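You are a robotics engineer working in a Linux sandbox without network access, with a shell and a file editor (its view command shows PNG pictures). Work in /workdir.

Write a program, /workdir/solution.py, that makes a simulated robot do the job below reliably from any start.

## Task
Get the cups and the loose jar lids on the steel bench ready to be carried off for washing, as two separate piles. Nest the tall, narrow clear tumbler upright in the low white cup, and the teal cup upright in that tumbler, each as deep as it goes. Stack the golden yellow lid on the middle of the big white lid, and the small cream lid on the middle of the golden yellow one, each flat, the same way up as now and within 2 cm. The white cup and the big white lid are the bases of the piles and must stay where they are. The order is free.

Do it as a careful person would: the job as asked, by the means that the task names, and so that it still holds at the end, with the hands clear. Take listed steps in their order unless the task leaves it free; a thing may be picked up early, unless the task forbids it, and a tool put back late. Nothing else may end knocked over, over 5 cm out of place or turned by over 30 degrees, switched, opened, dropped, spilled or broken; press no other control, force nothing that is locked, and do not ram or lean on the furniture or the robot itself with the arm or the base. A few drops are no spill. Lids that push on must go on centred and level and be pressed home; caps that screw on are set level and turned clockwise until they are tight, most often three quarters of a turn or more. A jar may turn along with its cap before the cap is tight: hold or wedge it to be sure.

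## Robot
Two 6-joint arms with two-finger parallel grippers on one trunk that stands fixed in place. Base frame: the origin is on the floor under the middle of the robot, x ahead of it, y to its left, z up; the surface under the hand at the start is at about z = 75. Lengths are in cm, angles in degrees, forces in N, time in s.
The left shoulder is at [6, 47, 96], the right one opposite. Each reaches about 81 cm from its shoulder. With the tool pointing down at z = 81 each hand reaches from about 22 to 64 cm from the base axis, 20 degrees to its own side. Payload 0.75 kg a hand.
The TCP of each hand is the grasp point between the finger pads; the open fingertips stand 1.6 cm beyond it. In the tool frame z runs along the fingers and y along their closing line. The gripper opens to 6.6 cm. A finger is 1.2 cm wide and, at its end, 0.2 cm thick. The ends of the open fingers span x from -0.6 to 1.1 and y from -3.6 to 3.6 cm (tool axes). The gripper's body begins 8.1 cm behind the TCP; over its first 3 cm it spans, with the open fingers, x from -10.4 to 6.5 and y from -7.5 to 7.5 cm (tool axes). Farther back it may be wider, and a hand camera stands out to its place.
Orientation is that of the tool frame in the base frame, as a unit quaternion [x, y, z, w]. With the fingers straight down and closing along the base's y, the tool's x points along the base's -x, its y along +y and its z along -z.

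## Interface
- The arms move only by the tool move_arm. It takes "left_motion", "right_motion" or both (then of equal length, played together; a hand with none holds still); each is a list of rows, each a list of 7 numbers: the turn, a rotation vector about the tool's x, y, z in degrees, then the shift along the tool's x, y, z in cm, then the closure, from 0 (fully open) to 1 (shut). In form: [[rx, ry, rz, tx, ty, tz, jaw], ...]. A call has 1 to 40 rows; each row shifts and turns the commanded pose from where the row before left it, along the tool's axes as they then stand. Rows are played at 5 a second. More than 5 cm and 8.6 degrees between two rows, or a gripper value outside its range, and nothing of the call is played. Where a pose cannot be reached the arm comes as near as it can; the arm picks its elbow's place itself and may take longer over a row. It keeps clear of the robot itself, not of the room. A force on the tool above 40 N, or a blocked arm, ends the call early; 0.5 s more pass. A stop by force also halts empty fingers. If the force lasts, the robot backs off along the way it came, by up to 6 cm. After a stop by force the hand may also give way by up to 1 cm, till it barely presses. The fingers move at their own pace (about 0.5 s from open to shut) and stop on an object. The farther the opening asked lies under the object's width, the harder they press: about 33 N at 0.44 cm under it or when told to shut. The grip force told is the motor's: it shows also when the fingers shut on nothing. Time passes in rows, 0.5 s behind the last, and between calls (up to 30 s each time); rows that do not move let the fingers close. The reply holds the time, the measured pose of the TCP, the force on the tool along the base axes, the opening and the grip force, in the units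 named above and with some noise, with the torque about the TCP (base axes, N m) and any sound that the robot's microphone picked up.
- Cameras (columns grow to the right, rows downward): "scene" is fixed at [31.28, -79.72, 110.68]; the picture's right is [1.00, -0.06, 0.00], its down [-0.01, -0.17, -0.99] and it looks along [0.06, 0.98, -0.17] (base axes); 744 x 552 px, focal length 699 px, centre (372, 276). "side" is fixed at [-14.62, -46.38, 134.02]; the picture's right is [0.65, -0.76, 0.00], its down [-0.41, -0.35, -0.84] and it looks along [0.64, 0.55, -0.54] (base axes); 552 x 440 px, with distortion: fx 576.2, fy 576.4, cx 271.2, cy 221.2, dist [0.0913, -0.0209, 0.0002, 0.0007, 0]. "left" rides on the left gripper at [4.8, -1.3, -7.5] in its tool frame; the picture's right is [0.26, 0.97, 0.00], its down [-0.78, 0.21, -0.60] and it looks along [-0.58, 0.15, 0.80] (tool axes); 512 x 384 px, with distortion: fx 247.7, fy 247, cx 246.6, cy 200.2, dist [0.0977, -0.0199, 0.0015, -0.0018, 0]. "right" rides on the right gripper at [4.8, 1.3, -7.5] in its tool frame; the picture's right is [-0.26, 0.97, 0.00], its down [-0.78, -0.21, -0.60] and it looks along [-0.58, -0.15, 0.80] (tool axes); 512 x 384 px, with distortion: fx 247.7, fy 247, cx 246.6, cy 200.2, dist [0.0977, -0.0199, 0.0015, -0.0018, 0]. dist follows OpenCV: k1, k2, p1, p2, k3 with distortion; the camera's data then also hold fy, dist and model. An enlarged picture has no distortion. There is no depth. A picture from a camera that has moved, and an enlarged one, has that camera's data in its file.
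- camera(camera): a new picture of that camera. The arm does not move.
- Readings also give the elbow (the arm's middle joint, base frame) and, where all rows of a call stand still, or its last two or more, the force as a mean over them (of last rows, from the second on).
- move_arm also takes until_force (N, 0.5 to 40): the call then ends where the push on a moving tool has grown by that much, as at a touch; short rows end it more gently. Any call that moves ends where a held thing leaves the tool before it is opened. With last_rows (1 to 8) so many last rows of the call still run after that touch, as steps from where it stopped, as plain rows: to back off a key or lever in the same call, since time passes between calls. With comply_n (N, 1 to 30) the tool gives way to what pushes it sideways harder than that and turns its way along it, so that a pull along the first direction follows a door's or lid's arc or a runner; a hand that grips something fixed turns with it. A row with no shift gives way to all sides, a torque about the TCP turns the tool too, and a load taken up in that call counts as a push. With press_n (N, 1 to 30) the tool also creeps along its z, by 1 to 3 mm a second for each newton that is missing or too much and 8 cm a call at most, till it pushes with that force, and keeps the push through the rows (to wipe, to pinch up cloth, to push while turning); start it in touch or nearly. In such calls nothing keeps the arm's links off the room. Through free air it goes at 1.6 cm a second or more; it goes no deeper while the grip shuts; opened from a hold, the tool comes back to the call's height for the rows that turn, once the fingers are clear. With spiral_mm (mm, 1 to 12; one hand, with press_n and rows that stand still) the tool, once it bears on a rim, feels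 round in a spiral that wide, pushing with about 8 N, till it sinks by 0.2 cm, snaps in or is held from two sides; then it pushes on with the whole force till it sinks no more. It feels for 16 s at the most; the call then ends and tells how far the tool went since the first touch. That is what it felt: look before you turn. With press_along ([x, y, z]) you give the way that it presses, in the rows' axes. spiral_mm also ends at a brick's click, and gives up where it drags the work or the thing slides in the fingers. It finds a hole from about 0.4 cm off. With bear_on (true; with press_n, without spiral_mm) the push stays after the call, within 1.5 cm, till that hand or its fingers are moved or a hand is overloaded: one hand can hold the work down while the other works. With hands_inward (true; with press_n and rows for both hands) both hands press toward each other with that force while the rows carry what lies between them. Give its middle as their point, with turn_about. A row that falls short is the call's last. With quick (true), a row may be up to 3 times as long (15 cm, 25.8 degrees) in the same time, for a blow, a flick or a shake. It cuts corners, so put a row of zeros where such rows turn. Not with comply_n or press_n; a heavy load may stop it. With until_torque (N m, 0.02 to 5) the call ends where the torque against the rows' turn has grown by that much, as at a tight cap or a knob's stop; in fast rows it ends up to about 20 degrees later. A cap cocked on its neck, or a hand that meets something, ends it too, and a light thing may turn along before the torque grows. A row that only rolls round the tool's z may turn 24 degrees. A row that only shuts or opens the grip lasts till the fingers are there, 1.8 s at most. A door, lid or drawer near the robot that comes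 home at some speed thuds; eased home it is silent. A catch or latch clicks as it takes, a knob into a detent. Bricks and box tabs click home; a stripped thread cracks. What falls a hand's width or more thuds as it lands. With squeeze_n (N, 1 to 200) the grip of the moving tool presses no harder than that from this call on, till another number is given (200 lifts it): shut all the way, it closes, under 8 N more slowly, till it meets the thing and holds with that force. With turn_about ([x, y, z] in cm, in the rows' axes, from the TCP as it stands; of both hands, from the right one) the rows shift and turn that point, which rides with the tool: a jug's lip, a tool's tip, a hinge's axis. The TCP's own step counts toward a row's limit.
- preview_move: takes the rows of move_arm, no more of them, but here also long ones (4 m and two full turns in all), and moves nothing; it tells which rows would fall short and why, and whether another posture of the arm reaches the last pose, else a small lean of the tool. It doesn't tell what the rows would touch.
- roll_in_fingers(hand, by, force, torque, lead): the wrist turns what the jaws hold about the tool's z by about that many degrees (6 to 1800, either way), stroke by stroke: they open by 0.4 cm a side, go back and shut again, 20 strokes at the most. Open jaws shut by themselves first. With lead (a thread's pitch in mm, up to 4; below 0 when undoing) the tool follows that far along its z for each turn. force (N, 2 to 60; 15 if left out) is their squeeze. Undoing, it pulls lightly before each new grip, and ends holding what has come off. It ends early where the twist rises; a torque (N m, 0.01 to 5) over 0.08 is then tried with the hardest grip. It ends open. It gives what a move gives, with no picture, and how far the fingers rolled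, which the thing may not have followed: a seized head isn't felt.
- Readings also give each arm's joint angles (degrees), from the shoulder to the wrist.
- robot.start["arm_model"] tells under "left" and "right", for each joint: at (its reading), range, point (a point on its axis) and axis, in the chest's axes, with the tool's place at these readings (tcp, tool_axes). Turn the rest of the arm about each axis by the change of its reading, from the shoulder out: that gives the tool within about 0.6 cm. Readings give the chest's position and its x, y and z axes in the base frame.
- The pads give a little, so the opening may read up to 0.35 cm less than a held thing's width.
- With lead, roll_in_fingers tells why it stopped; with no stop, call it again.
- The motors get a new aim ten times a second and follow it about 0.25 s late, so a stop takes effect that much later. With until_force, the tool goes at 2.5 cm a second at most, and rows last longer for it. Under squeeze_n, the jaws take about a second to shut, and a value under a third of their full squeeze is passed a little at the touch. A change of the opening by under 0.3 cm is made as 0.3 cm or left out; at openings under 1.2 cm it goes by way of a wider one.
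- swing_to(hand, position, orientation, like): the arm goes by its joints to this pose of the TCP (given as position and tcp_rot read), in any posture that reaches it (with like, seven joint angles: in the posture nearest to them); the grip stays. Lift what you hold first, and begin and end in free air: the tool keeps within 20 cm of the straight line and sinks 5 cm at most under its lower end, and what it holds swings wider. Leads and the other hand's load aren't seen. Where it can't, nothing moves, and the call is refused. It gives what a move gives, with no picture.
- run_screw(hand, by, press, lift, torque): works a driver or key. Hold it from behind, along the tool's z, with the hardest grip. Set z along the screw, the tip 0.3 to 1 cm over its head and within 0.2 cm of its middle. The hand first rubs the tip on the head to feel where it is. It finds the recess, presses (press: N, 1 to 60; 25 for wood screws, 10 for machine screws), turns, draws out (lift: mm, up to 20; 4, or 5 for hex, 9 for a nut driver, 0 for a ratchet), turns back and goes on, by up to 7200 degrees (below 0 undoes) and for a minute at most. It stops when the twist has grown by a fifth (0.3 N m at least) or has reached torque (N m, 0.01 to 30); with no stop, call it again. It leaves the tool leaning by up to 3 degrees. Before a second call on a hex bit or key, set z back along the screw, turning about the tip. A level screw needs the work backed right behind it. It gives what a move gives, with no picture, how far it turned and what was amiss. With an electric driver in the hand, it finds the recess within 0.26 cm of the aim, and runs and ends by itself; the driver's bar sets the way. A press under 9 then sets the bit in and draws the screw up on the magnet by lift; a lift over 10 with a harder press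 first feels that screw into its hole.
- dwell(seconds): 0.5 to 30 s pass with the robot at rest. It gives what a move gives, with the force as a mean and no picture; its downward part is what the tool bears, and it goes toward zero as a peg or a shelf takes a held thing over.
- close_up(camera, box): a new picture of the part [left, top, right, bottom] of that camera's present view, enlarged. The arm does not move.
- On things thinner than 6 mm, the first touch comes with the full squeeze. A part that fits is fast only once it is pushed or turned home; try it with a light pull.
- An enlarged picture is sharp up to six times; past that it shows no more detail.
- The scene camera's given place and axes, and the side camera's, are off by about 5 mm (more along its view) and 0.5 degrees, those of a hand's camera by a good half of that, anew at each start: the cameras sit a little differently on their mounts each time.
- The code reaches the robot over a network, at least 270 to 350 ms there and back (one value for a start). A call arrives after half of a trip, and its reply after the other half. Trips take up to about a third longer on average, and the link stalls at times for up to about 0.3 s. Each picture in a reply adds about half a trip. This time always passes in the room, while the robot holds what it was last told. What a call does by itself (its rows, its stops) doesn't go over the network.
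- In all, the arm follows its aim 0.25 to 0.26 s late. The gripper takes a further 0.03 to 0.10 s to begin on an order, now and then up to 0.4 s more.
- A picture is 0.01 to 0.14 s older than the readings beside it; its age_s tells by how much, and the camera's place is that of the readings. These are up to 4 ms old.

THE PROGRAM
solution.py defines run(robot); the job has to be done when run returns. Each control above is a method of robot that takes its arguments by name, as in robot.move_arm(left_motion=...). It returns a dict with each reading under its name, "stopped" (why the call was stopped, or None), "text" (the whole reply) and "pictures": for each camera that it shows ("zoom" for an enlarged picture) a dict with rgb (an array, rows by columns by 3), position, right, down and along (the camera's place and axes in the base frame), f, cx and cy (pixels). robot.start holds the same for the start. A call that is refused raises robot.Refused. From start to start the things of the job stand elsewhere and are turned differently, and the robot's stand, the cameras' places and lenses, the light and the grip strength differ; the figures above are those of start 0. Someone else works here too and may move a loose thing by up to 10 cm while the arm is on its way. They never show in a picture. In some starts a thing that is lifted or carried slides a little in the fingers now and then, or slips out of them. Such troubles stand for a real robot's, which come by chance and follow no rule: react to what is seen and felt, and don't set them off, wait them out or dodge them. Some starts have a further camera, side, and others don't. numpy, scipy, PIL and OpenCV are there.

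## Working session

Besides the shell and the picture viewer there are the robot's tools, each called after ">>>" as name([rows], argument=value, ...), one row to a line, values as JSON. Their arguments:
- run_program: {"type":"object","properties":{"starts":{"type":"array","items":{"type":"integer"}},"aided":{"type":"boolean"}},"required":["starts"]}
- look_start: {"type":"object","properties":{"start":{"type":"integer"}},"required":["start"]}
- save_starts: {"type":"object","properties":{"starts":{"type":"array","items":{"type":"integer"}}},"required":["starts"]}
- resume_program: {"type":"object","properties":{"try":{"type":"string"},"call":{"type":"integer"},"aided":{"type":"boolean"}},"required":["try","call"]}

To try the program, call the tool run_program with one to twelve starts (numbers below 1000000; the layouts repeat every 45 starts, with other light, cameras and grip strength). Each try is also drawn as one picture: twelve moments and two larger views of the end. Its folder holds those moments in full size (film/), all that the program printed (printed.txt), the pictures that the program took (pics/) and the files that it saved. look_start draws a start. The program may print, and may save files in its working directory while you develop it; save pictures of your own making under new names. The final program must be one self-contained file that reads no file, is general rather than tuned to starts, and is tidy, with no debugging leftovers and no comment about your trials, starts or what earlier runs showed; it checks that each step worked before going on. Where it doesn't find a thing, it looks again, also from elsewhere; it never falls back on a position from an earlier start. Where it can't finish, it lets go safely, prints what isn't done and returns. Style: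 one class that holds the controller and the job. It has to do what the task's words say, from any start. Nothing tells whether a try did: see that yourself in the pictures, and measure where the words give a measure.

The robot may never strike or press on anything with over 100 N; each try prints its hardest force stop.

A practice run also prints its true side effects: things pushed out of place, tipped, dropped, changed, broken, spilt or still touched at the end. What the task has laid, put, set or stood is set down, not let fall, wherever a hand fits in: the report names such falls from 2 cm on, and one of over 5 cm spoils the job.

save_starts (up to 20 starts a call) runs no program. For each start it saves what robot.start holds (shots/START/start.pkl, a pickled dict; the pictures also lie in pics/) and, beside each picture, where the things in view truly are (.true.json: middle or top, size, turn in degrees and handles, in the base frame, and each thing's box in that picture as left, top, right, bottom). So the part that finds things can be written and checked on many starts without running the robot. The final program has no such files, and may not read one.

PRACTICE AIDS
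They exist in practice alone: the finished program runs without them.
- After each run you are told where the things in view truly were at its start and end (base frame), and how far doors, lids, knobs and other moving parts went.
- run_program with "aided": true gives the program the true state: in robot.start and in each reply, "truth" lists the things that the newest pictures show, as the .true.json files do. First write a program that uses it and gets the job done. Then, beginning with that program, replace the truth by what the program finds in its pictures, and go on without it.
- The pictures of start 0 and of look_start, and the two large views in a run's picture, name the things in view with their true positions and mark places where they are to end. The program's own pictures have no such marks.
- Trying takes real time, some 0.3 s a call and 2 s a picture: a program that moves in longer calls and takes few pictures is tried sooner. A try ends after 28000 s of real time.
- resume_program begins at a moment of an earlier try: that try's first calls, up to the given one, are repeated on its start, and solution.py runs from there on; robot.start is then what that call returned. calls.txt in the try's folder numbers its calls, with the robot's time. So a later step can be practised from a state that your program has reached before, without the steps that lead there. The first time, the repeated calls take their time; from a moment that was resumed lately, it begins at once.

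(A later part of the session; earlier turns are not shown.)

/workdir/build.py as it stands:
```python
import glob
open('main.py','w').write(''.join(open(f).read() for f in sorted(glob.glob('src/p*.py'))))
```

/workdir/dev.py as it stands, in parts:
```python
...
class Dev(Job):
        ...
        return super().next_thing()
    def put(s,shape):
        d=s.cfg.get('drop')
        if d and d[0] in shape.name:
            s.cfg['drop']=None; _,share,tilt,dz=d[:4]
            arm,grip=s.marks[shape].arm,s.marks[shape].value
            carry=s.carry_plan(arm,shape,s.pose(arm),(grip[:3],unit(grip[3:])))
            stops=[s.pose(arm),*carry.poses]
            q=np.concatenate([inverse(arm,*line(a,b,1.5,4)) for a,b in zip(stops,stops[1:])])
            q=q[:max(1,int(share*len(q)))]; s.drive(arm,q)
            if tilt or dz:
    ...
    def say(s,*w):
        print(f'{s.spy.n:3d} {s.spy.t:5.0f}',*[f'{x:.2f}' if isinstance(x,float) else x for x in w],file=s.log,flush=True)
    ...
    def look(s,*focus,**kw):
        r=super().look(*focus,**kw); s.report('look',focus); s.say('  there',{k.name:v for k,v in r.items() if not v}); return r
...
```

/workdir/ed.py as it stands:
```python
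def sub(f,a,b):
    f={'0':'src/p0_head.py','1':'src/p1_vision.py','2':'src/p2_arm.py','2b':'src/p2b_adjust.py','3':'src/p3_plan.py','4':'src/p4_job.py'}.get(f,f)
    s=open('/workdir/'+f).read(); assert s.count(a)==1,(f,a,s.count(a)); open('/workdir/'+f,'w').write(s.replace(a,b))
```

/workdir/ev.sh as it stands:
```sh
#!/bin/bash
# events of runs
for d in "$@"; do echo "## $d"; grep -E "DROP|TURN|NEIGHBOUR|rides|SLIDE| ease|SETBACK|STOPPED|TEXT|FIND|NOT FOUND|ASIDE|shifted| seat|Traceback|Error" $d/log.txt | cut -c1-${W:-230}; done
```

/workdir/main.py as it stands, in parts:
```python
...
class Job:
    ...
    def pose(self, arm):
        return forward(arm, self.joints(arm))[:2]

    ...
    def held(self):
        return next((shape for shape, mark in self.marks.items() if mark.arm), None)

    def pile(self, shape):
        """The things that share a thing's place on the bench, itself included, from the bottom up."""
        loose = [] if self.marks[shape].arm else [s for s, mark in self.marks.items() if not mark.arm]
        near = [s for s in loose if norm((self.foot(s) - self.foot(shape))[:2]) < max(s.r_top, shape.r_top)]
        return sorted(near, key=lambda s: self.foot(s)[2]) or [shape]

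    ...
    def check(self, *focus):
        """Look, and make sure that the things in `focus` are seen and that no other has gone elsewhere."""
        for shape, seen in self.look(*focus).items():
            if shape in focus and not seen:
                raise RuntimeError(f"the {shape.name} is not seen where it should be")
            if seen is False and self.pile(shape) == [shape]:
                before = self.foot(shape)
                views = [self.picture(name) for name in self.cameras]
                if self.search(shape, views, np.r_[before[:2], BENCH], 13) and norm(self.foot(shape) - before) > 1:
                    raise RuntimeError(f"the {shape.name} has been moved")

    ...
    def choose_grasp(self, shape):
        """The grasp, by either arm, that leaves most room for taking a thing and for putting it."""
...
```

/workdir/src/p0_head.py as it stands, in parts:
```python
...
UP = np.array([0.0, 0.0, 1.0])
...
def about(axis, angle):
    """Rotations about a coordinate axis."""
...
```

>>> run_program(starts=[195,271,229,251,386,298,387,343], aided=true)

```text
start 195: the program ran to its end; ended at 288 s after 166 calls; force stops 0; side effects: none; picture: runs/031_start195/film.png
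truly, at the start (base frame, cm): tooth glass middle [43.5, -19.9, 80.3], turned 8.0 degrees; weighing cup middle [30.7, -8.0, 78.0], turned -93.0 degrees; rinsing cup middle [53.8, -22.2, 79.3], turned -101.0 degrees; day cream lid middle [44.0, 0.0, 75.6], turned 90.0 degrees; night cream lid middle [32.0, 2.0, 75.6], turned 90.0 degrees; eye balm lid middle [40.0, 10.0, 75.6], turned 90.0 degrees; polishing brush middle [58.0, 4.3, 87.0], turned to -0.0 degrees (shut 0.0, open 360.0); shoe polisher switch middle [48.5, 23.0, 85.0], slid to 0.0 (shut 0.0, open 2.2); shoe dryer middle [48.5, -42.0, 87.5], turned -90.0 degrees; shoe polisher middle [58.0, 19.0, 85.0], turned -90.0 degrees; shoe dryer start button middle [59.7, -52.0, 89.0], slid to -0.0 (shut 0.0, open 0.3)
truly, at the end (base frame, cm): tooth glass middle [30.7, -8.1, 80.7], turned 7.0 degrees; weighing cup middle [30.7, -8.0, 78.0], turned -93.0 degrees; rinsing cup middle [30.7, -8.1, 83.0], turned -98.0 degrees; day cream lid middle [32.0, 2.0, 76.9], turned 45.0 degrees; night cream lid middle [31.8, 2.0, 75.6], turned 90.0 degrees; eye balm lid middle [32.2, 2.1, 78.2], turned 75.0 degrees; shoe polisher switch middle [48.5, 23.0, 85.0], slid to 0.0 (shut 0.0, open 2.2); left ankle boot middle [32.0, 52.0, 84.3], turned 90.0 degrees; dehumidifier switch middle [51.5, 55.0, 108.0], slid to 0.0 (shut 0.0, open 2.0); shoe polisher middle [58.0, 19.0, 85.0], turned -90.0 degrees; shoe dryer middle [48.5, -42.0, 87.5], turned -90.0 degrees; shoe dryer start button middle [59.7, -52.0, 89.0], slid to -0.0 (shut 0.0, open 0.3); polishing brush middle [58.0, 4.3, 87.0], turned to -0.0 degrees (shut 0.0, open 360.0)
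truly, parts that move: polishing brush turns from 0 (shut) to 360 (open) degrees: -0 at the start, -0 to -0 on the way, -0 at the end; shoe polisher switch slides from 0 (shut) to 22 (open) mm: 0 at the start, 0 to 0 on the way, 0 at the end; shoe dryer start button slides from 0 (shut) to 3 (open) mm: -0 at the start, -0 to -0 on the way, -0 at the end; dehumidifier switch slides from 0 (shut) to 20 (open) mm: 0 at the start, 0 to 0 on the way, 0 at the end
Setback: the clear tumbler is not seen where it should be.

start 271: the program ran to its end; ended at 261 s after 138 calls; force stops 0; side effects: none; picture: runs/031_start271/film.png
truly, at the start (base frame, cm): tooth glass middle [43.5, -16.0, 80.3], turned 180.0 degrees; weighing cup middle [30.5, -8.4, 78.0], turned -92.0 degrees; rinsing cup middle [54.4, -6.8, 79.3], turned 118.0 degrees; day cream lid middle [49.0, 5.0, 75.6], turned 90.0 degrees; night cream lid middle [37.0, 7.0, 75.6], turned 90.0 degrees; eye balm lid middle [45.0, 15.0, 75.6], turned 90.0 degrees; shoe polisher switch middle [53.5, 28.0, 85.0], slid to 0.0 (shut 0.0, open 2.2); polishing brush middle [63.0, 9.3, 87.0], turned to -0.0 degrees (shut 0.0, open 360.0); shoe polisher middle [63.0, 24.0, 85.0], turned -90.0 degrees; shoe dryer middle [53.5, -37.0, 87.5], turned -90.0 degrees
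truly, at the end (base frame, cm): tooth glass middle [30.5, -8.4, 80.7], turned -178.0 degrees; weighing cup middle [30.5, -8.4, 78.0], turned -92.0 degrees; rinsing cup middle [30.5, -8.4, 82.9], turned 115.0 degrees; day cream lid middle [36.9, 7.0, 76.9], turned 90.0 degrees; night cream lid middle [37.0, 7.0, 75.6], turned 90.0 degrees; eye balm lid middle [36.8, 7.0, 78.2], turned 90.0 degrees; shoe polisher switch middle [53.5, 28.0, 85.0], slid to 0.0 (shut 0.0, open 2.2); left ankle boot middle [37.0, 57.0, 84.3], turned 90.0 degrees; shoe polisher middle [63.0, 24.0, 85.0], turned -90.0 degrees; shoe dryer middle [53.5, -37.0, 87.5], turned -90.0 degrees; shoe dryer start button middle [64.7, -47.0, 89.0], slid to -0.0 (shut 0.0, open 0.3); polishing brush middle [63.0, 9.3, 87.0], turned to -0.0 degrees (shut 0.0, open 360.0)
truly, parts that move: shoe polisher switch slides from 0 (shut) to 22 (open) mm: 0 at the start, 0 to 0 on the way, 0 at the end; polishing brush turns from 0 (shut) to 360 (open) degrees: -0 at the start, -0 to -0 on the way, -0 at the end; shoe dryer start button slides from 0 (shut) to 3 (open) mm: -0 at the start, -0 to -0 on the way, -0 at the end

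start 229: the program ran to its end; ended at 291 s after 155 calls; force stops 0; side effects: none; picture: runs/031_start229/film.png
truly, at the start (base frame, cm): tooth glass middle [43.7, -9.0, 80.3], turned 145.0 degrees; weighing cup middle [29.8, -19.7, 78.0], turned 33.0 degrees; rinsing cup middle [57.0, -10.9, 79.3], turned -79.0 degrees; day cream lid middle [44.0, 0.0, 75.6], turned 90.0 degrees; night cream lid middle [32.0, 2.0, 75.6], turned 90.0 degrees; eye balm lid middle [40.0, 10.0, 75.6], turned 90.0 degrees; shoe polisher switch middle [48.5, 23.0, 85.0], slid to 0.0 (shut 0.0, open 2.2); polishing brush middle [58.0, 4.3, 87.0], turned to -0.0 degrees (shut 0.0, open 360.0); shoe polisher middle [58.0, 19.0, 85.0], turned -90.0 degrees; shoe dryer middle [48.5, -42.0, 87.5], turned -90.0 degrees
truly, at the end (base frame, cm): tooth glass middle [29.8, -19.5, 80.7], turned 139.0 degrees; weighing cup middle [29.8, -19.7, 78.0], turned 33.0 degrees; rinsing cup middle [29.8, -19.5, 83.0], turned -79.0 degrees; day cream lid middle [32.0, 2.0, 76.9], turned 90.0 degrees; night cream lid middle [32.0, 2.0, 75.6], turned 90.0 degrees; eye balm lid middle [32.0, 2.0, 78.2], turned 90.0 degrees; shoe polisher switch middle [48.5, 23.0, 85.0], slid to 0.0 (shut 0.0, open 2.2); shoe polisher middle [58.0, 19.0, 85.0], turned -90.0 degrees; shoe dryer middle [48.5, -42.0, 87.5], turned -90.0 degrees; left ankle boot middle [32.0, 52.0, 84.3], turned 90.0 degrees; polishing brush middle [58.0, 4.3, 87.0], turned to -0.0 degrees (shut 0.0, open 360.0)
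truly, parts that move: shoe polisher switch slides from 0 (shut) to 22 (open) mm: 0 at the start, 0 to 0 on the way, 0 at the end; polishing brush turns from 0 (shut) to 360 (open) degrees: -0 at the start, -0 to -0 on the way, -0 at the end; shoe dryer start button slides from 0 (shut) to 3 (open) mm: -0 at the start, -0 to -0 on the way, -0 at the end
Setback: the clear tumbler is not seen where it should be.

start 251: the program ran to its end; ended at 295 s after 167 calls; force stops 0; side effects: none; picture: runs/031_start251/film.png
truly, at the start (base frame, cm): tooth glass middle [45.5, -14.6, 80.3], turned 99.0 degrees; weighing cup middle [33.5, -17.9, 78.0], turned 100.0 degrees; rinsing cup middle [55.5, -19.9, 79.3], turned -46.0 degrees; day cream lid middle [44.0, 0.0, 75.6], turned 90.0 degrees; night cream lid middle [32.0, 2.0, 75.6], turned 90.0 degrees; eye balm lid middle [40.0, 10.0, 75.6], turned 90.0 degrees; shoe polisher switch middle [48.5, 23.0, 85.0], slid to 0.0 (shut 0.0, open 2.2); polishing brush middle [58.0, 4.3, 87.0], turned to -0.0 degrees (shut 0.0, open 360.0); shoe polisher middle [58.0, 19.0, 85.0], turned -90.0 degrees
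truly, at the end (base frame, cm): tooth glass middle [33.6, -17.9, 80.7], turned 97.0 degrees; weighing cup middle [33.5, -17.9, 78.0], turned 100.0 degrees; rinsing cup middle [33.5, -17.9, 83.0], turned -51.0 degrees; day cream lid middle [31.9, 2.0, 76.9], turned 93.0 degrees; night cream lid middle [32.0, 2.0, 75.6], turned 90.0 degrees; eye balm lid middle [32.0, 2.0, 78.2], turned 89.0 degrees; shoe polisher switch middle [48.5, 23.0, 85.0], slid to 0.0 (shut 0.0, open 2.2); shoe polisher middle [58.0, 19.0, 85.0], turned -90.0 degrees; shoe dryer middle [48.5, -42.0, 87.5], turned -90.0 degrees; left ankle boot middle [32.0, 52.0, 84.3], turned 90.0 degrees; polishing brush middle [58.0, 4.3, 87.0], turned to -0.0 degrees (shut 0.0, open 360.0); dehumidifier switch middle [51.4, 55.0, 108.0], slid to 0.0 (shut 0.0, open 2.0)
truly, parts that move: shoe polisher switch slides from 0 (shut) to 22 (open) mm: 0 at the start, 0 to 0 on the way, 0 at the end; polishing brush turns from 0 (shut) to 360 (open) degrees: -0 at the start, -0 to -0 on the way, -0 at the end; dehumidifier switch slides from 0 (shut) to 20 (open) mm: 0 at the start, 0 to 0 on the way, 0 at the end

start 386: the program ran to its end; ended at 266 s after 138 calls; force stops 0; side effects: none; picture: runs/031_start386/film.png
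truly, at the start (base frame, cm): tooth glass middle [45.5, -14.6, 80.3], turned 99.0 degrees; weighing cup middle [33.5, -17.9, 78.0], turned 100.0 degrees; rinsing cup middle [55.5, -19.9, 79.3], turned -46.0 degrees; day cream lid middle [44.0, 0.0, 75.6], turned 90.0 degrees; night cream lid middle [32.0, 2.0, 75.6], turned 90.0 degrees; eye balm lid middle [40.0, 10.0, 75.6], turned 90.0 degrees; shoe polisher switch middle [48.5, 23.0, 85.0], slid to 0.0 (shut 0.0, open 2.2); polishing brush middle [58.0, 4.3, 87.0], turned to -0.0 degrees (shut 0.0, open 360.0); shoe polisher middle [58.0, 19.0, 85.0], turned -90.0 degrees; shoe dryer middle [48.5, -42.0, 87.5], turned -90.0 degrees
truly, at the end (base frame, cm): tooth glass middle [33.5, -17.8, 80.7], turned 98.0 degrees; weighing cup middle [33.5, -17.9, 78.0], turned 100.0 degrees; rinsing cup middle [33.5, -17.8, 83.0], turned -43.0 degrees; day cream lid middle [32.1, 2.2, 76.9], turned 89.0 degrees; night cream lid middle [32.0, 2.0, 75.6], turned 90.0 degrees; eye balm lid middle [32.3, 2.1, 78.2], turned 89.0 degrees; shoe polisher switch middle [48.5, 23.0, 85.0], slid to 0.0 (shut 0.0, open 2.2); shoe polisher middle [58.0, 19.0, 85.0], turned -90.0 degrees; shoe dryer middle [48.5, -42.0, 87.5], turned -90.0 degrees; left ankle boot middle [32.0, 52.0, 84.3], turned 90.0 degrees; polishing brush middle [58.0, 4.3, 87.0], turned to -0.0 degrees (shut 0.0, open 360.0); shoe dryer start button middle [59.7, -52.0, 89.0], slid to -0.0 (shut 0.0, open 0.3)
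truly, parts that move: shoe polisher switch slides from 0 (shut) to 22 (open) mm: 0 at the start, 0 to 0 on the way, 0 at the end; polishing brush turns from 0 (shut) to 360 (open) degrees: -0 at the start, -0 to -0 on the way, -0 at the end; shoe dryer start button slides from 0 (shut) to 3 (open) mm: -0 at the start, -0 to -0 on the way, -0 at the end

start 298: the program ran to its end; ended at 315 s after 160 calls; force stops 0; side effects: none; picture: runs/031_start298/film.png
truly, at the start (base frame, cm): tooth glass middle [52.8, -21.7, 80.3], turned 76.0 degrees; weighing cup middle [30.8, -8.0, 78.0], turned -175.0 degrees; rinsing cup middle [63.9, -6.1, 79.3], turned 118.0 degrees; day cream lid middle [49.0, 0.0, 75.6], turned 90.0 degrees; night cream lid middle [37.0, 2.0, 75.6], turned 90.0 degrees; eye balm lid middle [45.0, 10.0, 75.6], turned 90.0 degrees; shoe dryer middle [53.5, -42.0, 87.5], turned -90.0 degrees; shoe polisher switch middle [53.5, 23.0, 85.0], slid to 0.0 (shut 0.0, open 2.2); polishing brush middle [63.0, 4.3, 87.0], turned to -0.0 degrees (shut 0.0, open 360.0); shoe polisher middle [63.0, 19.0, 85.0], turned -90.0 degrees
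truly, at the end (base frame, cm): tooth glass middle [30.6, -7.9, 80.7], turned 63.0 degrees; weighing cup middle [30.7, -7.8, 78.0], turned -176.0 degrees; rinsing cup middle [30.6, -7.9, 82.9], turned 101.0 degrees; day cream lid middle [37.2, 2.1, 76.9], turned 30.0 degrees; night cream lid middle [37.0, 2.0, 75.6], turned 90.0 degrees; eye balm lid middle [37.1, 2.2, 78.2], turned 90.0 degrees; shoe polisher switch middle [53.5, 23.0, 85.0], slid to 0.0 (shut 0.0, open 2.2); left ankle boot middle [37.0, 52.0, 84.3], turned 90.0 degrees; dehumidifier switch middle [56.5, 55.0, 108.0], slid to 0.0 (shut 0.0, open 2.0); shoe polisher middle [63.0, 19.0, 85.0], turned -90.0 degrees; shoe dryer middle [53.5, -42.0, 87.5], turned -90.0 degrees
truly, parts that move: shoe polisher switch slides from 0 (shut) to 22 (open) mm: 0 at the start, 0 to 0 on the way, 0 at the end; polishing brush turns from 0 (shut) to 360 (open) degrees: -0 at the start, -0 to -0 on the way, -0 at the end; dehumidifier switch slides from 0 (shut) to 20 (open) mm: 0 at the start, 0 to 0 on the way, 0 at the end

start 387: the program ran to its end; ended at 273 s after 160 calls; force stops 0; side effects: none; picture: runs/031_start387/film.png
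truly, at the start (base frame, cm): tooth glass middle [47.0, -21.4, 80.3], turned 135.0 degrees; weighing cup middle [31.9, -11.7, 78.0], turned -148.0 degrees; rinsing cup middle [45.9, -10.9, 79.3], turned -31.0 degrees; day cream lid middle [49.0, 0.0, 75.6], turned 90.0 degrees; night cream lid middle [37.0, 2.0, 75.6], turned 90.0 degrees; eye balm lid middle [45.0, 10.0, 75.6], turned 90.0 degrees; shoe polisher switch middle [53.5, 23.0, 85.0], slid to 0.0 (shut 0.0, open 2.2); shoe dryer middle [53.5, -42.0, 87.5], turned -90.0 degrees; polishing brush middle [63.0, 4.3, 87.0], turned to -0.0 degrees (shut 0.0, open 360.0); shoe dryer start button middle [64.7, -52.0, 89.0], slid to -0.0 (shut 0.0, open 0.3); shoe polisher middle [63.0, 19.0, 85.0], turned -90.0 degrees
truly, at the end (base frame, cm): tooth glass middle [31.9, -12.0, 80.7], turned 140.0 degrees; weighing cup middle [31.9, -11.7, 78.0], turned -148.0 degrees; rinsing cup middle [31.9, -12.0, 83.0], turned -35.0 degrees; day cream lid middle [37.2, 1.7, 76.9], turned 90.0 degrees; night cream lid middle [37.0, 1.8, 75.6], turned 90.0 degrees; eye balm lid middle [37.1, 1.6, 78.2], turned 74.0 degrees; shoe polisher switch middle [53.5, 23.0, 85.0], slid to 0.0 (shut 0.0, open 2.2); left ankle boot middle [37.0, 52.0, 84.3], turned 90.0 degrees; shoe polisher middle [63.0, 19.0, 85.0], turned -90.0 degrees; shoe dryer middle [53.5, -42.0, 87.5], turned -90.0 degrees; shoe dryer start button middle [64.7, -52.0, 89.0], slid to -0.0 (shut 0.0, open 0.3)
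truly, parts that move: shoe polisher switch slides from 0 (shut) to 22 (open) mm: 0 at the start, 0 to 0 on the way, 0 at the end; polishing brush turns from 0 (shut) to 360 (open) degrees: -0 at the start, -0 to -0 on the way, -0 at the end; shoe dryer start button slides from 0 (shut) to 3 (open) mm: -0 at the start, -0 to -0 on the way, -0 at the end

start 343: the program ran to its end; ended at 352 s after 200 calls; force stops 0; side effects: none; picture: runs/031_start343/film.png
truly, at the start (base frame, cm): tooth glass middle [52.8, -21.7, 80.3], turned 76.0 degrees; weighing cup middle [30.8, -8.0, 78.0], turned -175.0 degrees; rinsing cup middle [63.9, -6.1, 79.3], turned 118.0 degrees; day cream lid middle [49.0, 0.0, 75.6], turned 90.0 degrees; night cream lid middle [37.0, 2.0, 75.6], turned 90.0 degrees; eye balm lid middle [45.0, 10.0, 75.6], turned 90.0 degrees; shoe polisher switch middle [53.5, 23.0, 85.0], slid to 0.0 (shut 0.0, open 2.2); polishing brush middle [63.0, 4.3, 87.0], turned to -0.0 degrees (shut 0.0, open 360.0); shoe polisher middle [63.0, 19.0, 85.0], turned -90.0 degrees
truly, at the end (base frame, cm): tooth glass middle [30.8, -7.9, 80.7], turned 68.0 degrees; weighing cup middle [30.8, -8.0, 78.0], turned -175.0 degrees; rinsing cup middle [30.8, -7.9, 83.1], turned 74.0 degrees; day cream lid middle [37.0, 2.1, 76.9], turned 30.0 degrees; night cream lid middle [37.0, 2.0, 75.6], turned 90.0 degrees; eye balm lid middle [37.0, 2.1, 78.2], turned 75.0 degrees; shoe polisher switch middle [53.5, 23.0, 85.0], slid to 0.0 (shut 0.0, open 2.2); left ankle boot middle [37.0, 52.0, 84.3], turned 90.0 degrees; dehumidifier switch middle [56.5, 55.0, 108.0], slid to 0.0 (shut 0.0, open 2.0); shoe polisher middle [63.0, 19.0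, 85.0], turned -90.0 degrees; shoe dryer middle [53.5, -42.0, 87.5], turned -90.0 degrees; shoe dryer start button middle [64.7, -52.0, 89.0], slid to -0.0 (shut 0.0, open 0.3)
truly, parts that move: shoe polisher switch slides from 0 (shut) to 22 (open) mm: 0 at the start, 0 to 0 on the way, 0 at the end; polishing brush turns from 0 (shut) to 360 (open) degrees: -0 at the start, -0 to -0 on the way, -0 at the end; dehumidifier switch slides from 0 (shut) to 20 (open) mm: 0 at the start, 0 to 0 on the way, 0 at the end; shoe dryer start button slides from 0 (shut) to 3 (open) mm: -0 at the start, -0 to -0 on the way, -0 at the end
Setback: the teal cup is not seen where it should be.
Setback: a move was stopped: stopped in row 7 (right hand): the held thing left the tool; the commanded pose is now the measured one.
```

```bash
cd /workdir; cat surv_v6.txt | cut -c1-280; W=210 ./ev.sh runs/031_*; cat t_stats.py | head -30; python3 t_stats.py 031
```

```text
time 1481.1348750591278
teal cup       merit [0.85 0.9  1.35 1.68] low [(60, 0.85), (201, 0.89), (53, 0.9), (143, 1.02)] false [(65, 2.09), (20, 1.98), (94, 1.97)] rel err [0.09 0.19 0.29] missed []
golden lid     merit [2.35 2.79 3.35 3.65] low [(60, 2.35), (93, 2.77), (180, 2.8), (48, 2.88)] false [(143, -0.03), (20, -9.0), (28, -9.0)] rel err [0.03 0.08 0.09] missed []
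white cup      merit [0.72 0.99 1.17 1.32] low [(201, 0.72), (100, 0.97), (99, 0.99), (152, 1.03)] false [(101, 0.25), (189, 0.22), (96, 0.19)] rel err [0.1  0.24 0.29] missed []
white lid      merit [0.79 1.28 1.77 2.14] low [(46, 0.79), (20, 1.18), (98, 1.33), (195, 1.35)] false [(91, 0.02), (100, -0.08), (143, -0.24)] rel err [0.06 0.11 0.13] missed []
cream lid      merit [1.99 2.14 2.31 2.49] low [(60, 1.99), (195, 2.12), (98, 2.14), (93, 2.17)] false [(46, 0.72), (92, 0.61), (100, 0.6)] rel err [0.08 0.14 0.22] missed []
clear tumbler  merit [0.46 0.67 0.97 1.24] low [(60, 0.46), (45, 0.64), (93, 0.69), (180, 0.72)] false [(183, 0.09), (189, 0.08), (92, -0.22)] rel err [0.11 0.21 0.27] missed [60]
## runs/031_start195
 85   160 SETBACK the clear tumbler is not seen where it should be 
 94   170 FIND clear tumbler [ 50.3  -14.56  75.  ] {'name': 'tooth glass', 'centre': [50.2, -14.1, 80.3], 'size': [7.2, 6.8, 10.5], 'yaw': 9.0, 'tilt': 0, 'foot_top_z': [75.0, 85.5]}
155   264  seat 0.03
## runs/031_start229
 83   171 SETBACK the clear tumbler is not seen where it should be 
 92   180 FIND clear tumbler [ 43.74 -16.94  75.38] {'name': 'tooth glass', 'centre': [43.5, -17.2, 80.3], 'size': [7.2, 6.8, 10.5], 'yaw': 142.0, 'tilt': 0, 'foot_top_z': [75.0, 85.5]}
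144   266  seat -0.02
## runs/031_start251
109   204   shifted cream lid [-0.14 -0.54] False
155   274  seat 0.02
## runs/031_start271
128   240  seat -0.05
## runs/031_start298
132   258  seat 1.24
140   271  ease True [-0.19  0.1  -0.01]
150   290  seat -0.04
## runs/031_start343
112   213 SETBACK the teal cup is not seen where it should be 
121   222 FIND teal cup [68.11 -8.96 75.01] {'name': 'rinsing cup', 'centre': [68.5, -9.1, 79.3], 'size': [6.6, 6.3, 8.5], 'yaw': 116.0, 'tilt': 0, 'foot_top_z': [75.0, 83.5]}
140   256 STOPPED [('teal cup', array([61.32, -9.09, 83.15]))] None stopped in row 7 (right hand): the held thing left the tool; the commanded pose is now the measured one
140   256 SETBACK a move was stopped: stopped in row 7 (right hand): the held thing left the tool; the commanded pose is now the measured one 
147   264 FIND teal cup [62.05 -3.75 74.99] {'name': 'rinsing cup', 'centre': [62.6, -4.0, 79.3], 'size': [6.6, 6.3, 8.5], 'yaw': 112.0, 'tilt': 0, 'foot_top_z': [75.0, 83.5]}
189   329  seat 0.06
## runs/031_start386
 95   192   shifted cream lid [-0.24 -0.72] False
128   245  seat -0.06
## runs/031_start387
148   251  seat 0.01
import glob,re,sys,pickle,numpy as np
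from main import THINGS
np.set_printoptions(precision=2,suppress=True,linewidth=200)
runs=[d for p in sys.argv[1:] for d in sorted(glob.glob(f'runs/{p}*'))]
for d in runs:
    last=None
    for l in open(d+'/log.txt'):
        if 'TAKE' in l or ' seat' in l: last=None
        m=re.search(r'== look (.{7}) err\[([^\]]*)\] tilt (\S+) z(\S+) .*? w(\S+) grip\[([^\]]*)\]',l)
        if m:
            g=np.array(m[6].split(),float)
            if last is not None and np.linalg.norm(g-last)>0.3: print('slide',d[5:],m[1],last,g-last,'w',m[5],'tilt',m[3],'err',m[2])
            last=g
S=[s for d in runs for s in pickle.load(open(d+'/stats.pkl','rb'))]
for sh in THINGS:
    for tel in (0,1):
        C=np.array([s[4] for s in S if s[0]==sh.name and s[2]>0.6 and s[5]==tel and s[3]>0.5])
        if len(C):
            lo,hi=np.array(sh.colour).T; bad=((C<lo)|(C>hi))[:,tel:].any(1).mean()
            print(f'{sh.name[:9]:9s}',tel,len(C),'p1',np.percentile(C,1,0),'p50',np.percentile(C,50,0),'p99',np.percentile(C,99,0),'bad %.3f'%bad)
# weakest merit sums for things in focus
W=[]
for d in runs:
    L=open(d+'/log.txt').read().split('\n'); fol={}
    for l in L:
        m=re.search(r'follow (\w+ \w+) ?(.*)',l)
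        if m: fol[m[1][:7]]=(sum(float(b)*((0.25 if c and float(a)>0.5 else float(a))-0.42) for a,b,c in re.findall(r':([\d.-]+)/([\d.]+)(!?)',m[2])),l)
        if '== look' in l:
            names=re.findall(r'(.{7}) err\[([^\]]*)\]',l)
            if len(names)<=2:
slide 031_start251 golden  [ 0.3  -0.06  1.95] [0.2  0.02 0.3 ] w 5.28 tilt 3.8/4 err -0.36  0.09 -0.07
slide 031_start251 teal cu [ 0.68 -2.69  7.99] [0.46 0.2  0.68] w 0.2 tilt 4.2/4 err -0.38  0.14 -0.08
slide 031_start343 teal cu [5.67 2.41 6.34] [-0.66  0.03  0.64] w 0.51 tilt 5.2/5 err -0.56  0.11 -0.07
slide 031_start343 teal cu [5.01 2.44 6.98] [-0.61  0.13  0.43] w 0.48 tilt 3.9/4 err -0.56  0.15 -0.02
teal cup  1 258 p1 [-1.07 -0.69  0.01] p50 [-0.54 -0.31  0.6 ] p99 [0.2  0.02 1.24] bad 0.043
golden li 1 140 p1 [-0.52  0.22 -0.21] p50 [-0.2   0.71 -0.16] p99 [ 0.31  0.87 -0.  ] bad 0.014
white cup 1 116 p1 [-0.38 -0.08 -0.03] p50 [ 0.14  0.   -0.01] p99 [0.44 0.07 0.04] bad 0.000
white lid 1 24 p1 [-0.09 -0.07 -0.03] p50 [ 0.29 -0.   -0.  ] p99 [0.51 0.08 0.03] bad 0.000
cream lid 1 327 p1 [-0.08 -0.11 -0.05] p50 [ 0.31  0.06 -0.  ] p99 [0.76 0.14 0.08] bad 0.003
clear tum 1 226 p1 [-0.19 -0.08 -0.02] p50 [ 0.06 -0.01  0.02] p99 [0.82 0.05 0.06] bad 0.000
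0.13 031_start298  70   146   follow golden lid scene:0.44/0.64! right:0.51/0.62 left:0.52/0.65
0.26 031_start298  43   102   follow white lid scene:0.58/0.33 right:0.62/0.50 left:0.58/0.65
0.27 031_start298  93   187   follow clear tumbler right:0.69/0.53 left:0.73/0.40
0.28 031_start343 139   251   follow teal cup scene:0.90/0.28 right:0.74/0.46
0.33 031_start298  38    96   follow white lid scene:0.61/0.36 right:0.63/0.48 left:0.62/0.78
0.35 031_start343 179   315   follow clear tumbler scene:0.86/0.52 left:0.66/0.51
0.37 031_start195  65   132   follow golden lid scene:0.66/0.76 right:0.53/0.61 left:0.57/0.77
0.37 031_start343 183   320   follow clear tumbler scene:0.88/0.52 left:0.68/0.51
```

```bash
cd /workdir; grep -nE "follow (golden|white lid|cream)|== look|TAKE|PUT| off" runs/031_start298/log.txt | sed -n 1,42p | cut -c1-200; python3 - <<'E'
import cv2,numpy as np
a=[cv2.imread(f'/workdir/runs/031_start298/look{k:02d}.jpg')[:,:1440] for k in (4,8,9)]
cv2.imwrite('/workdir/view/d298.jpg',np.vstack(a))
E
```

```text
25: 19    34 TAKE golden lid left 2.52 -32.66 35.01 [ 0.51 -0.    1.97]
31: 24    74   follow golden lid scene:0.79/1.00 right:0.78/1.00 left:0.75/1.00
33: 24    74   follow white lid scene:0.84/0.53
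34: 24    74   follow cream lid scene:0.89/1.00
36: 24    74  == look golden  err[-0.22  0.13  0.03] tilt 0.0/0 z75.0 yaw 90.0
40: 28    79   follow golden lid scene:0.79/0.84 right:0.73/0.79 left:0.75/1.00
42: 28    79   follow white lid scene:0.84/0.53
43: 28    79   follow cream lid scene:0.84/0.90
45: 28    79  == look golden  err[-0.26  0.18  0.03] tilt 0.0/0 z75.0 yaw 90.0
52: 34    88   follow white lid scene:0.84/0.53
53: 34    88   follow cream lid scene:0.82/0.86
55: 34    88   follow golden lid scene:0.69/0.58 right:0.79/0.50 left:0.78/0.67
56: 34    88  == look golden  err[-0.28  0.2  -0.  ] tilt 0.8/0 z76.9 yaw 90.0 rel36 14 w5.35 grip[0.58 0.2  1.95]
58: 34    88 PUT golden lid 3.00 0.48
62: 38    96   follow white lid scene:0.61/0.36 right:0.63/0.48 left:0.62/0.78
63: 38    96   follow cream lid scene:0.66/0.69
65: 38    96   follow golden lid scene:0.65/0.88 right:0.72/0.67 left:0.78/0.76
66: 38    96  == look golden  err[-0.27  0.16 -0.03] tilt 0.4/1 z77.5 yaw 30.0 rel36 14 w5.35 grip[0.54 0.12 2.04] | white l err[-0.27  0.12  0.02] tilt 0.0/0 z75.0 yaw 90.0
68: 38    96  off [-0.2   0.35  0.5 ]
73: 43   102   follow white lid scene:0.58/0.33 right:0.62/0.50 left:0.58/0.65
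74: 43   102   follow cream lid scene:0.81/0.61
76: 43   102   follow golden lid scene:0.67/0.72 right:0.74/0.61 left:0.85/0.55
77: 43   102  == look golden  err[-0.32  0.1   0.01] tilt 0.2/1 z76.9 yaw 30.0 rel36 14 w5.35 grip[0.5  0.13 2.05] | white l err[-0.27  0.1   0.02] tilt 0.0/0 z75.0 yaw 90.0
79: 43   102  off [-0.05  0.09 -0.06]
87: 51   115   follow white lid scene:0.71/0.41 right:0.54/0.68 left:0.74/0.56
88: 51   115   follow cream lid scene:0.89/1.00
90: 51   115   follow golden lid scene:0.74/0.80 right:0.67/0.98 left:0.75/1.00
91: 51   115  == look golden  err[-0.3   0.16 -0.04] tilt 0.4/0 z76.3 yaw 30.0
93: 51   115 TAKE cream lid left 1.98 -133.61 0.01 [0.   0.   1.85]
100: 56   125   follow white lid scene:0.63/0.49
101: 56   125   follow cream lid scene:0.89/1.00 right:0.76/0.92 left:0.81/1.00
103: 56   125   follow golden lid scene:0.67/0.82
104: 56   125  == look cream l err[-0.33  0.13  0.03] tilt 0.0/0 z75.0 yaw 90.0
109: 60   130   follow white lid scene:0.59/0.49
110: 60   130   follow cream lid scene:0.87/1.00 right:0.74/0.88 left:0.79/1.00
112: 60   130   follow golden lid scene:0.64/0.82
113: 60   130  == look cream l err[-0.35  0.17  0.03] tilt 0.0/0 z75.0 yaw 90.0
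120: 66   139   follow white lid scene:0.57/0.45 left:0.83/0.43
122: 66   139   follow golden lid scene:0.66/0.82
123: 66   139   follow cream lid scene:0.75/0.93 right:0.71/0.74 left:0.81/0.83
124: 66   139  == look cream l err[-0.36  0.19 -0.02] tilt 0.8/0 z76.8 yaw 90.0 rel36 8 w5.17 grip[0.02 0.07 1.79]
126: 66   139 PUT cream lid 3.00 0.21
```

View /workdir/view/d298.jpg

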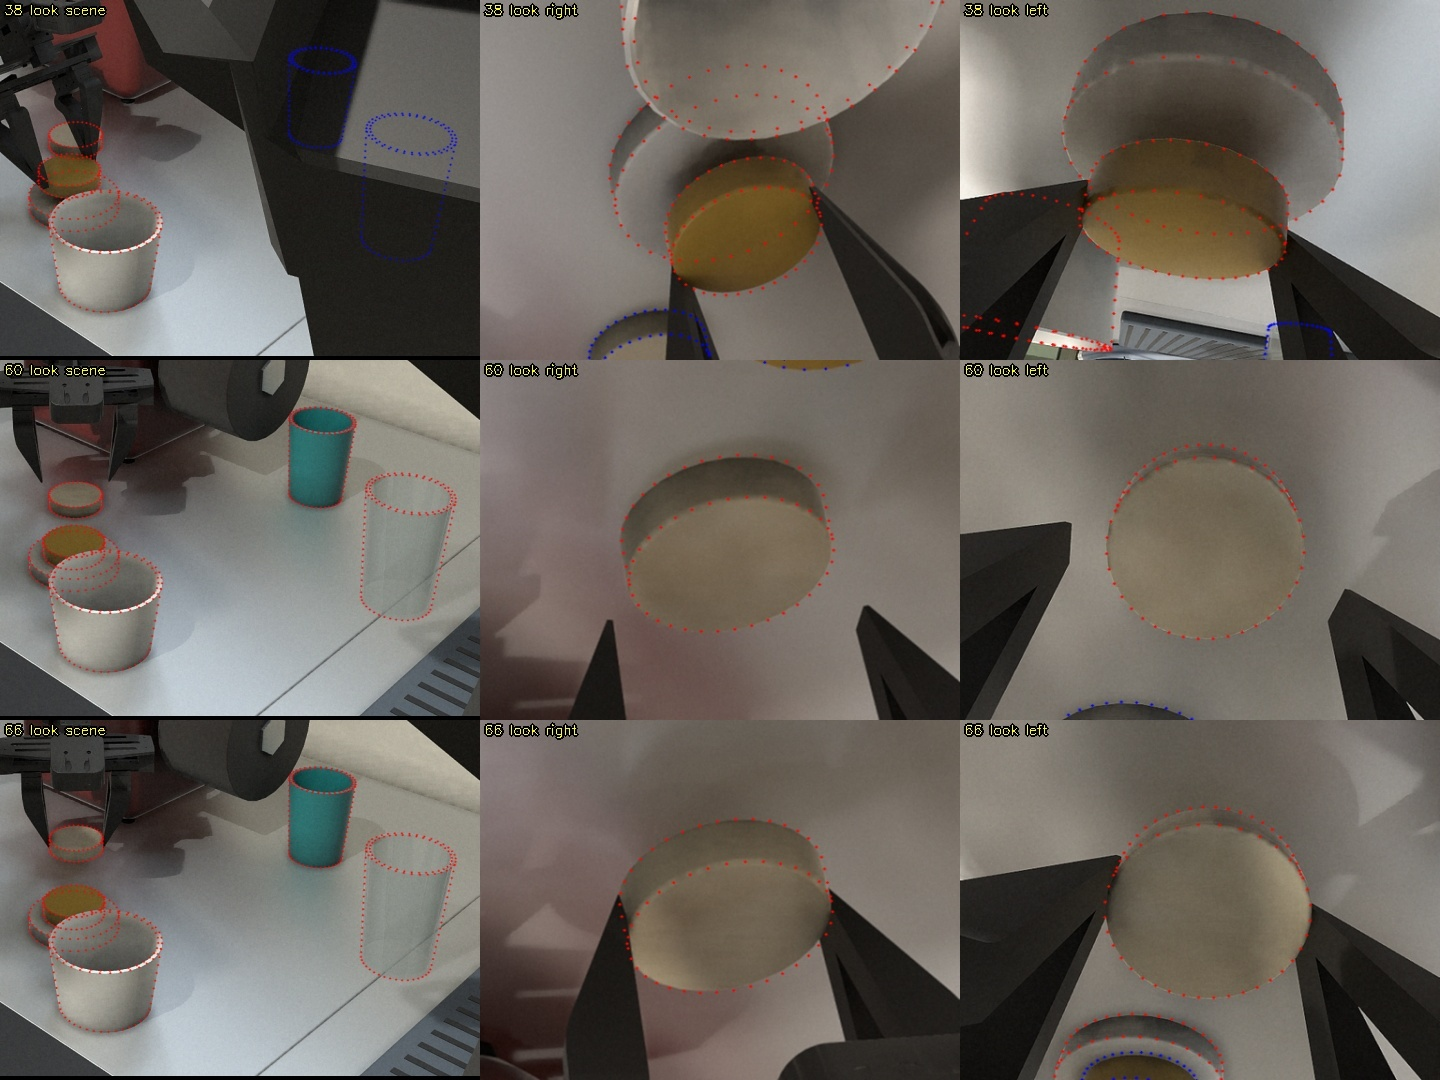

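```bash
cd /workdir; python3 - <<'E'
from ed import sub
sub('4','''        """Look, and make sure that the things in `focus` are seen and that no other has gone elsewhere."""
        for shape, seen in self.look(*focus).items():
            if shape in focus and not seen:
                raise RuntimeError(f"the {shape.name} is not seen where it should be")
''','''        """Look, and make sure that the things in `focus` are seen and that no other has gone elsewhere.

        For a base that lies in the shade of a held thing, the bottom of its pile may stand in.
        """
        there = self.look(*focus)
        for shape, seen in there.items():
            if shape in focus and not seen and not (self.held() and there.get(self.pile(shape)[0])):
                raise RuntimeError(f"the {shape.name} is not seen where it should be")
''')
sub('dev.py','''    def put(s,shape):
''','''    def choose_grasp(s,shape):
        g=super().choose_grasp(shape); c=s.cfg.get('cramped')
        if c and c in shape.name: s.cfg['cramped']=None; g.room=-1
        return g
    def search(s,shape,*a,**k):
        if s.cfg.get('blind','#') in shape.name: return False
        return super().search(shape,*a,**k)
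    def set_aside(s,shape):
        if s.cfg.get('giveup'): raise RuntimeError('dev no aside')
        super().set_aside(shape)
    def put(s,shape):
        if s.cfg.get('giveup'): s.setbacks[shape]=99; raise RuntimeError('dev no put')
        d=s.cfg.get('slide',{}).pop(shape.name,None)
        if d:
            m=s.marks[shape]; T=about(1,np.radians(d[0])); A=s.pose(m.arm)[1]
            m.value=np.r_[T@(m.value[:3]+d[1]*A.T@UP),T@m.value[3:]]; s.say('DROP fake slide',d); s.check(shape)
''')
E
python3 build.py; cat > dev_cfg.py <<'E'
CFG={
 226:dict(cups=True,slide={'clear tumbler':(20,1.5),'teal cup':(-22,1.2)}),
 231:dict(cups=True,cramped='tumbler'),
 233:dict(cups=True,giveup=True),
 236:dict(blind='cream'),
}
E
```

```text
(no output)
```

>>> run_program(starts=[226,231,233,236], aided=true)

```text
start 226: the program ran to its end; ended at 192 s after 109 calls; force stops 0; side effects: none; picture: runs/032_start226/film.png
truly, at the start (base frame, cm): tooth glass middle [43.5, -16.0, 80.3], turned 180.0 degrees; weighing cup middle [30.5, -8.4, 78.0], turned -92.0 degrees; rinsing cup middle [54.4, -6.8, 79.3], turned 118.0 degrees; day cream lid middle [49.0, 5.0, 75.6], turned 90.0 degrees; night cream lid middle [37.0, 7.0, 75.6], turned 90.0 degrees; eye balm lid middle [45.0, 15.0, 75.6], turned 90.0 degrees; shoe dryer middle [53.5, -37.0, 87.5], turned -90.0 degrees; shoe polisher switch middle [53.5, 28.0, 85.0], slid to 0.0 (shut 0.0, open 2.2); polishing brush middle [63.0, 9.3, 87.0], turned to -0.0 degrees (shut 0.0, open 360.0); shoe dryer start button middle [64.7, -47.0, 89.0], slid to -0.0 (shut 0.0, open 0.3); shoe polisher middle [63.0, 24.0, 85.0], turned -90.0 degrees
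truly, at the end (base frame, cm): tooth glass middle [30.5, -8.3, 80.7], turned 180.0 degrees; weighing cup middle [30.5, -8.4, 78.0], turned -92.0 degrees; rinsing cup middle [30.5, -8.3, 83.0], turned 113.0 degrees; day cream lid middle [49.0, 5.0, 75.6], turned 90.0 degrees; night cream lid middle [37.0, 7.0, 75.6], turned 90.0 degrees; eye balm lid middle [45.0, 15.0, 75.6], turned 90.0 degrees; shoe polisher switch middle [53.5, 28.0, 85.0], slid to 0.0 (shut 0.0, open 2.2); left ankle boot middle [37.0, 57.0, 84.3], turned 90.0 degrees; dehumidifier switch middle [56.5, 60.0, 108.0], slid to 0.0 (shut 0.0, open 2.0); shoe polisher middle [63.0, 24.0, 85.0], turned -90.0 degrees; shoe dryer middle [53.5, -37.0, 87.5], turned -90.0 degrees; shoe dryer start button middle [64.7, -47.0, 89.0], slid to -0.0 (shut 0.0, open 0.3)
truly, parts that move: shoe polisher switch slides from 0 (shut) to 22 (open) mm: 0 at the start, 0 to 0 on the way, 0 at the end; polishing brush turns from 0 (shut) to 360 (open) degrees: -0 at the start, -0 to -0 on the way, -0 at the end; shoe dryer start button slides from 0 (shut) to 3 (open) mm: -0 at the start, -0 to -0 on the way, -0 at the end; dehumidifier switch slides from 0 (shut) to 20 (open) mm: 0 at the start, 0 to 0 on the way, 0 at the end
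Not done: the golden lid is not seen in its place with the white lid.
Not done: the cream lid is not seen in its place with the golden lid.

start 231: the program ran to its end; ended at 317 s after 174 calls; force stops 0; side effects: none; picture: runs/032_start231/film.png
truly, at the start (base frame, cm): tooth glass middle [51.2, -21.8, 80.3], turned 35.0 degrees; weighing cup middle [33.8, -16.2, 78.0], turned -5.0 degrees; rinsing cup middle [47.6, -12.4, 79.3], turned -1.0 degrees; day cream lid middle [44.0, 0.0, 75.6], turned 90.0 degrees; night cream lid middle [32.0, 2.0, 75.6], turned 90.0 degrees; eye balm lid middle [40.0, 10.0, 75.6], turned 90.0 degrees; shoe polisher switch middle [48.5, 23.0, 85.0], slid to 0.0 (shut 0.0, open 2.2); polishing brush middle [58.0, 4.3, 87.0], turned to -0.0 degrees (shut 0.0, open 360.0); shoe polisher middle [58.0, 19.0, 85.0], turned -90.0 degrees; shoe dryer middle [48.5, -42.0, 87.5], turned -90.0 degrees
truly, at the end (base frame, cm): tooth glass middle [33.8, -16.2, 80.7], turned 40.0 degrees; weighing cup middle [33.8, -16.2, 78.0], turned -5.0 degrees; rinsing cup middle [33.8, -16.2, 83.0], turned 36.0 degrees; day cream lid middle [44.0, 0.0, 75.6], turned 90.0 degrees; night cream lid middle [32.0, 2.0, 75.6], turned 90.0 degrees; eye balm lid middle [40.0, 10.0, 75.6], turned 90.0 degrees; shoe polisher switch middle [48.5, 23.0, 85.0], slid to 0.0 (shut 0.0, open 2.2); shoe polisher middle [58.0, 19.0, 85.0], turned -90.0 degrees; left ankle boot middle [32.0, 52.0, 84.3], turned 90.0 degrees; shoe dryer middle [48.5, -42.0, 87.5], turned -90.0 degrees; dehumidifier switch middle [51.4, 55.0, 108.0], slid to 0.0 (shut 0.0, open 2.0); polishing brush middle [58.0, 4.3, 87.0], turned to -0.0 degrees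 (shut 0.0, open 360.0)
truly, parts that move: shoe polisher switch slides from 0 (shut) to 22 (open) mm: 0 at the start, 0 to 0 on the way, 0 at the end; polishing brush turns from 0 (shut) to 360 (open) degrees: -0 at the start, -0 to -0 on the way, -0 at the end; dehumidifier switch slides from 0 (shut) to 20 (open) mm: 0 at the start, 0 to 0 on the way, 0 at the end; shoe dryer start button slides from 0 (shut) to 3 (open) mm: -0 at the start, -0 to -0 on the way, -0 at the end
Setback: the clear tumbler is not seen where it should be.
Not done: the golden lid is not seen in its place with the white lid.
Not done: the cream lid is not seen in its place with the golden lid.

start 233: the program ran to its end; ended at 143 s after 76 calls; force stops 0; side effects: none; picture: runs/032_start233/film.png
truly, at the start (base frame, cm): tooth glass middle [49.0, -11.3, 80.3], turned 0.0 degrees; weighing cup middle [36.6, -10.1, 78.0], turned -71.0 degrees; rinsing cup middle [59.7, -5.0, 79.3], turned -30.0 degrees; day cream lid middle [49.0, 0.0, 75.6], turned 90.0 degrees; night cream lid middle [37.0, 2.0, 75.6], turned 90.0 degrees; eye balm lid middle [45.0, 10.0, 75.6], turned 90.0 degrees; shoe polisher switch middle [53.5, 23.0, 85.0], slid to 0.0 (shut 0.0, open 2.2); polishing brush middle [63.0, 4.3, 87.0], turned to -0.0 degrees (shut 0.0, open 360.0); shoe polisher middle [63.0, 19.0, 85.0], turned -90.0 degrees
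truly, at the end (base frame, cm): tooth glass middle [53.5, -14.9, 80.3], turned 4.0 degrees; weighing cup middle [36.6, -10.1, 78.0], turned -71.0 degrees; rinsing cup middle [59.7, -5.0, 79.3], turned -30.0 degrees; day cream lid middle [49.0, 0.0, 75.6], turned 90.0 degrees; night cream lid middle [37.0, 2.0, 75.6], turned 90.0 degrees; eye balm lid middle [45.0, 10.0, 75.6], turned 90.0 degrees; polishing brush middle [63.0, 4.3, 87.0], turned to -0.0 degrees (shut 0.0, open 360.0); shoe dryer middle [53.5, -42.0, 87.5], turned -90.0 degrees; shoe polisher switch middle [53.5, 23.0, 85.0], slid to 0.0 (shut 0.0, open 2.2); shoe dryer start button middle [64.7, -52.0, 89.0], slid to -0.0 (shut 0.0, open 0.3); shoe polisher middle [63.0, 19.0, 85.0], turned -90.0 degrees; left ankle boot middle [37.0, 52.0, 84.3], turned 90.0 degrees
truly, parts that move: shoe polisher switch slides from 0 (shut) to 22 (open) mm: 0 at the start, 0 to 0 on the way, 0 at the end; polishing brush turns from 0 (shut) to 360 (open) degrees: -0 at the start, -0 to -0 on the way, -0 at the end; shoe dryer start button slides from 0 (shut) to 3 (open) mm: -0 at the start, -0 to -0 on the way, -0 at the end
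Setback: the clear tumbler is not seen where it should be.
Setback: dev no put.
Setback: dev no aside.
Setback: dev no aside.
Not done: the golden lid is not seen in its place with the white lid.
Not done: the cream lid is not seen in its place with the golden lid.
Not done: the clear tumbler is not seen in its place with the white cup.
Not done: the teal cup is not seen in its place with the clear tumbler.

start 236: the program ran to its end; ended at 240 s after 82 calls; force stops 0; side effects: none; picture: runs/032_start236/film.png
truly, at the start (base frame, cm): tooth glass middle [58.9, -26.6, 80.3], turned 56.0 degrees; weighing cup middle [34.5, -22.7, 78.0], turned 2.0 degrees; rinsing cup middle [61.2, -10.0, 79.3], turned 57.0 degrees; day cream lid middle [49.0, -5.0, 75.6], turned 90.0 degrees; night cream lid middle [37.0, -3.0, 75.6], turned 90.0 degrees; eye balm lid middle [45.0, 5.0, 75.6], turned 90.0 degrees; shoe polisher switch middle [53.5, 18.0, 85.0], slid to 0.0 (shut 0.0, open 2.2); polishing brush middle [63.0, -0.7, 87.0], turned to -0.0 degrees (shut 0.0, open 360.0); shoe polisher middle [63.0, 14.0, 85.0], turned -90.0 degrees; shoe dryer middle [53.5, -47.0, 87.5], turned -90.0 degrees
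truly, at the end (base frame, cm): tooth glass middle [58.9, -26.6, 80.3], turned 56.0 degrees; weighing cup middle [34.5, -22.7, 78.0], turned 2.0 degrees; rinsing cup middle [61.2, -10.0, 79.3], turned 57.0 degrees; day cream lid middle [49.0, -5.0, 75.6], turned 90.0 degrees; night cream lid middle [37.0, -3.0, 75.6], turned 90.0 degrees; eye balm lid middle [45.0, 5.0, 75.6], turned 90.0 degrees; shoe polisher switch middle [53.5, 18.0, 85.0], slid to 0.0 (shut 0.0, open 2.2); left ankle boot middle [37.0, 47.0, 84.3], turned 90.0 degrees; dehumidifier switch middle [56.5, 50.0, 108.0], slid to 0.0 (shut 0.0, open 2.0); shoe polisher middle [63.0, 14.0, 85.0], turned -90.0 degrees; shoe dryer middle [53.5, -47.0, 87.5], turned -90.0 degrees
truly, parts that move: shoe polisher switch slides from 0 (shut) to 22 (open) mm: 0 at the start, 0 to 0 on the way, 0 at the end; polishing brush turns from 0 (shut) to 360 (open) degrees: -0 at the start, -0 to -0 on the way, -0 at the end; dehumidifier switch slides from 0 (shut) to 20 (open) mm: 0 at the start, 0 to 0 on the way, 0 at the end
Not done: the golden lid is not seen in its place with the white lid.
Not done: the cream lid is not seen in its place with the golden lid.
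Not done: the clear tumbler is not seen in its place with the white cup.
Not done: the teal cup is not seen in its place with the clear tumbler.
```

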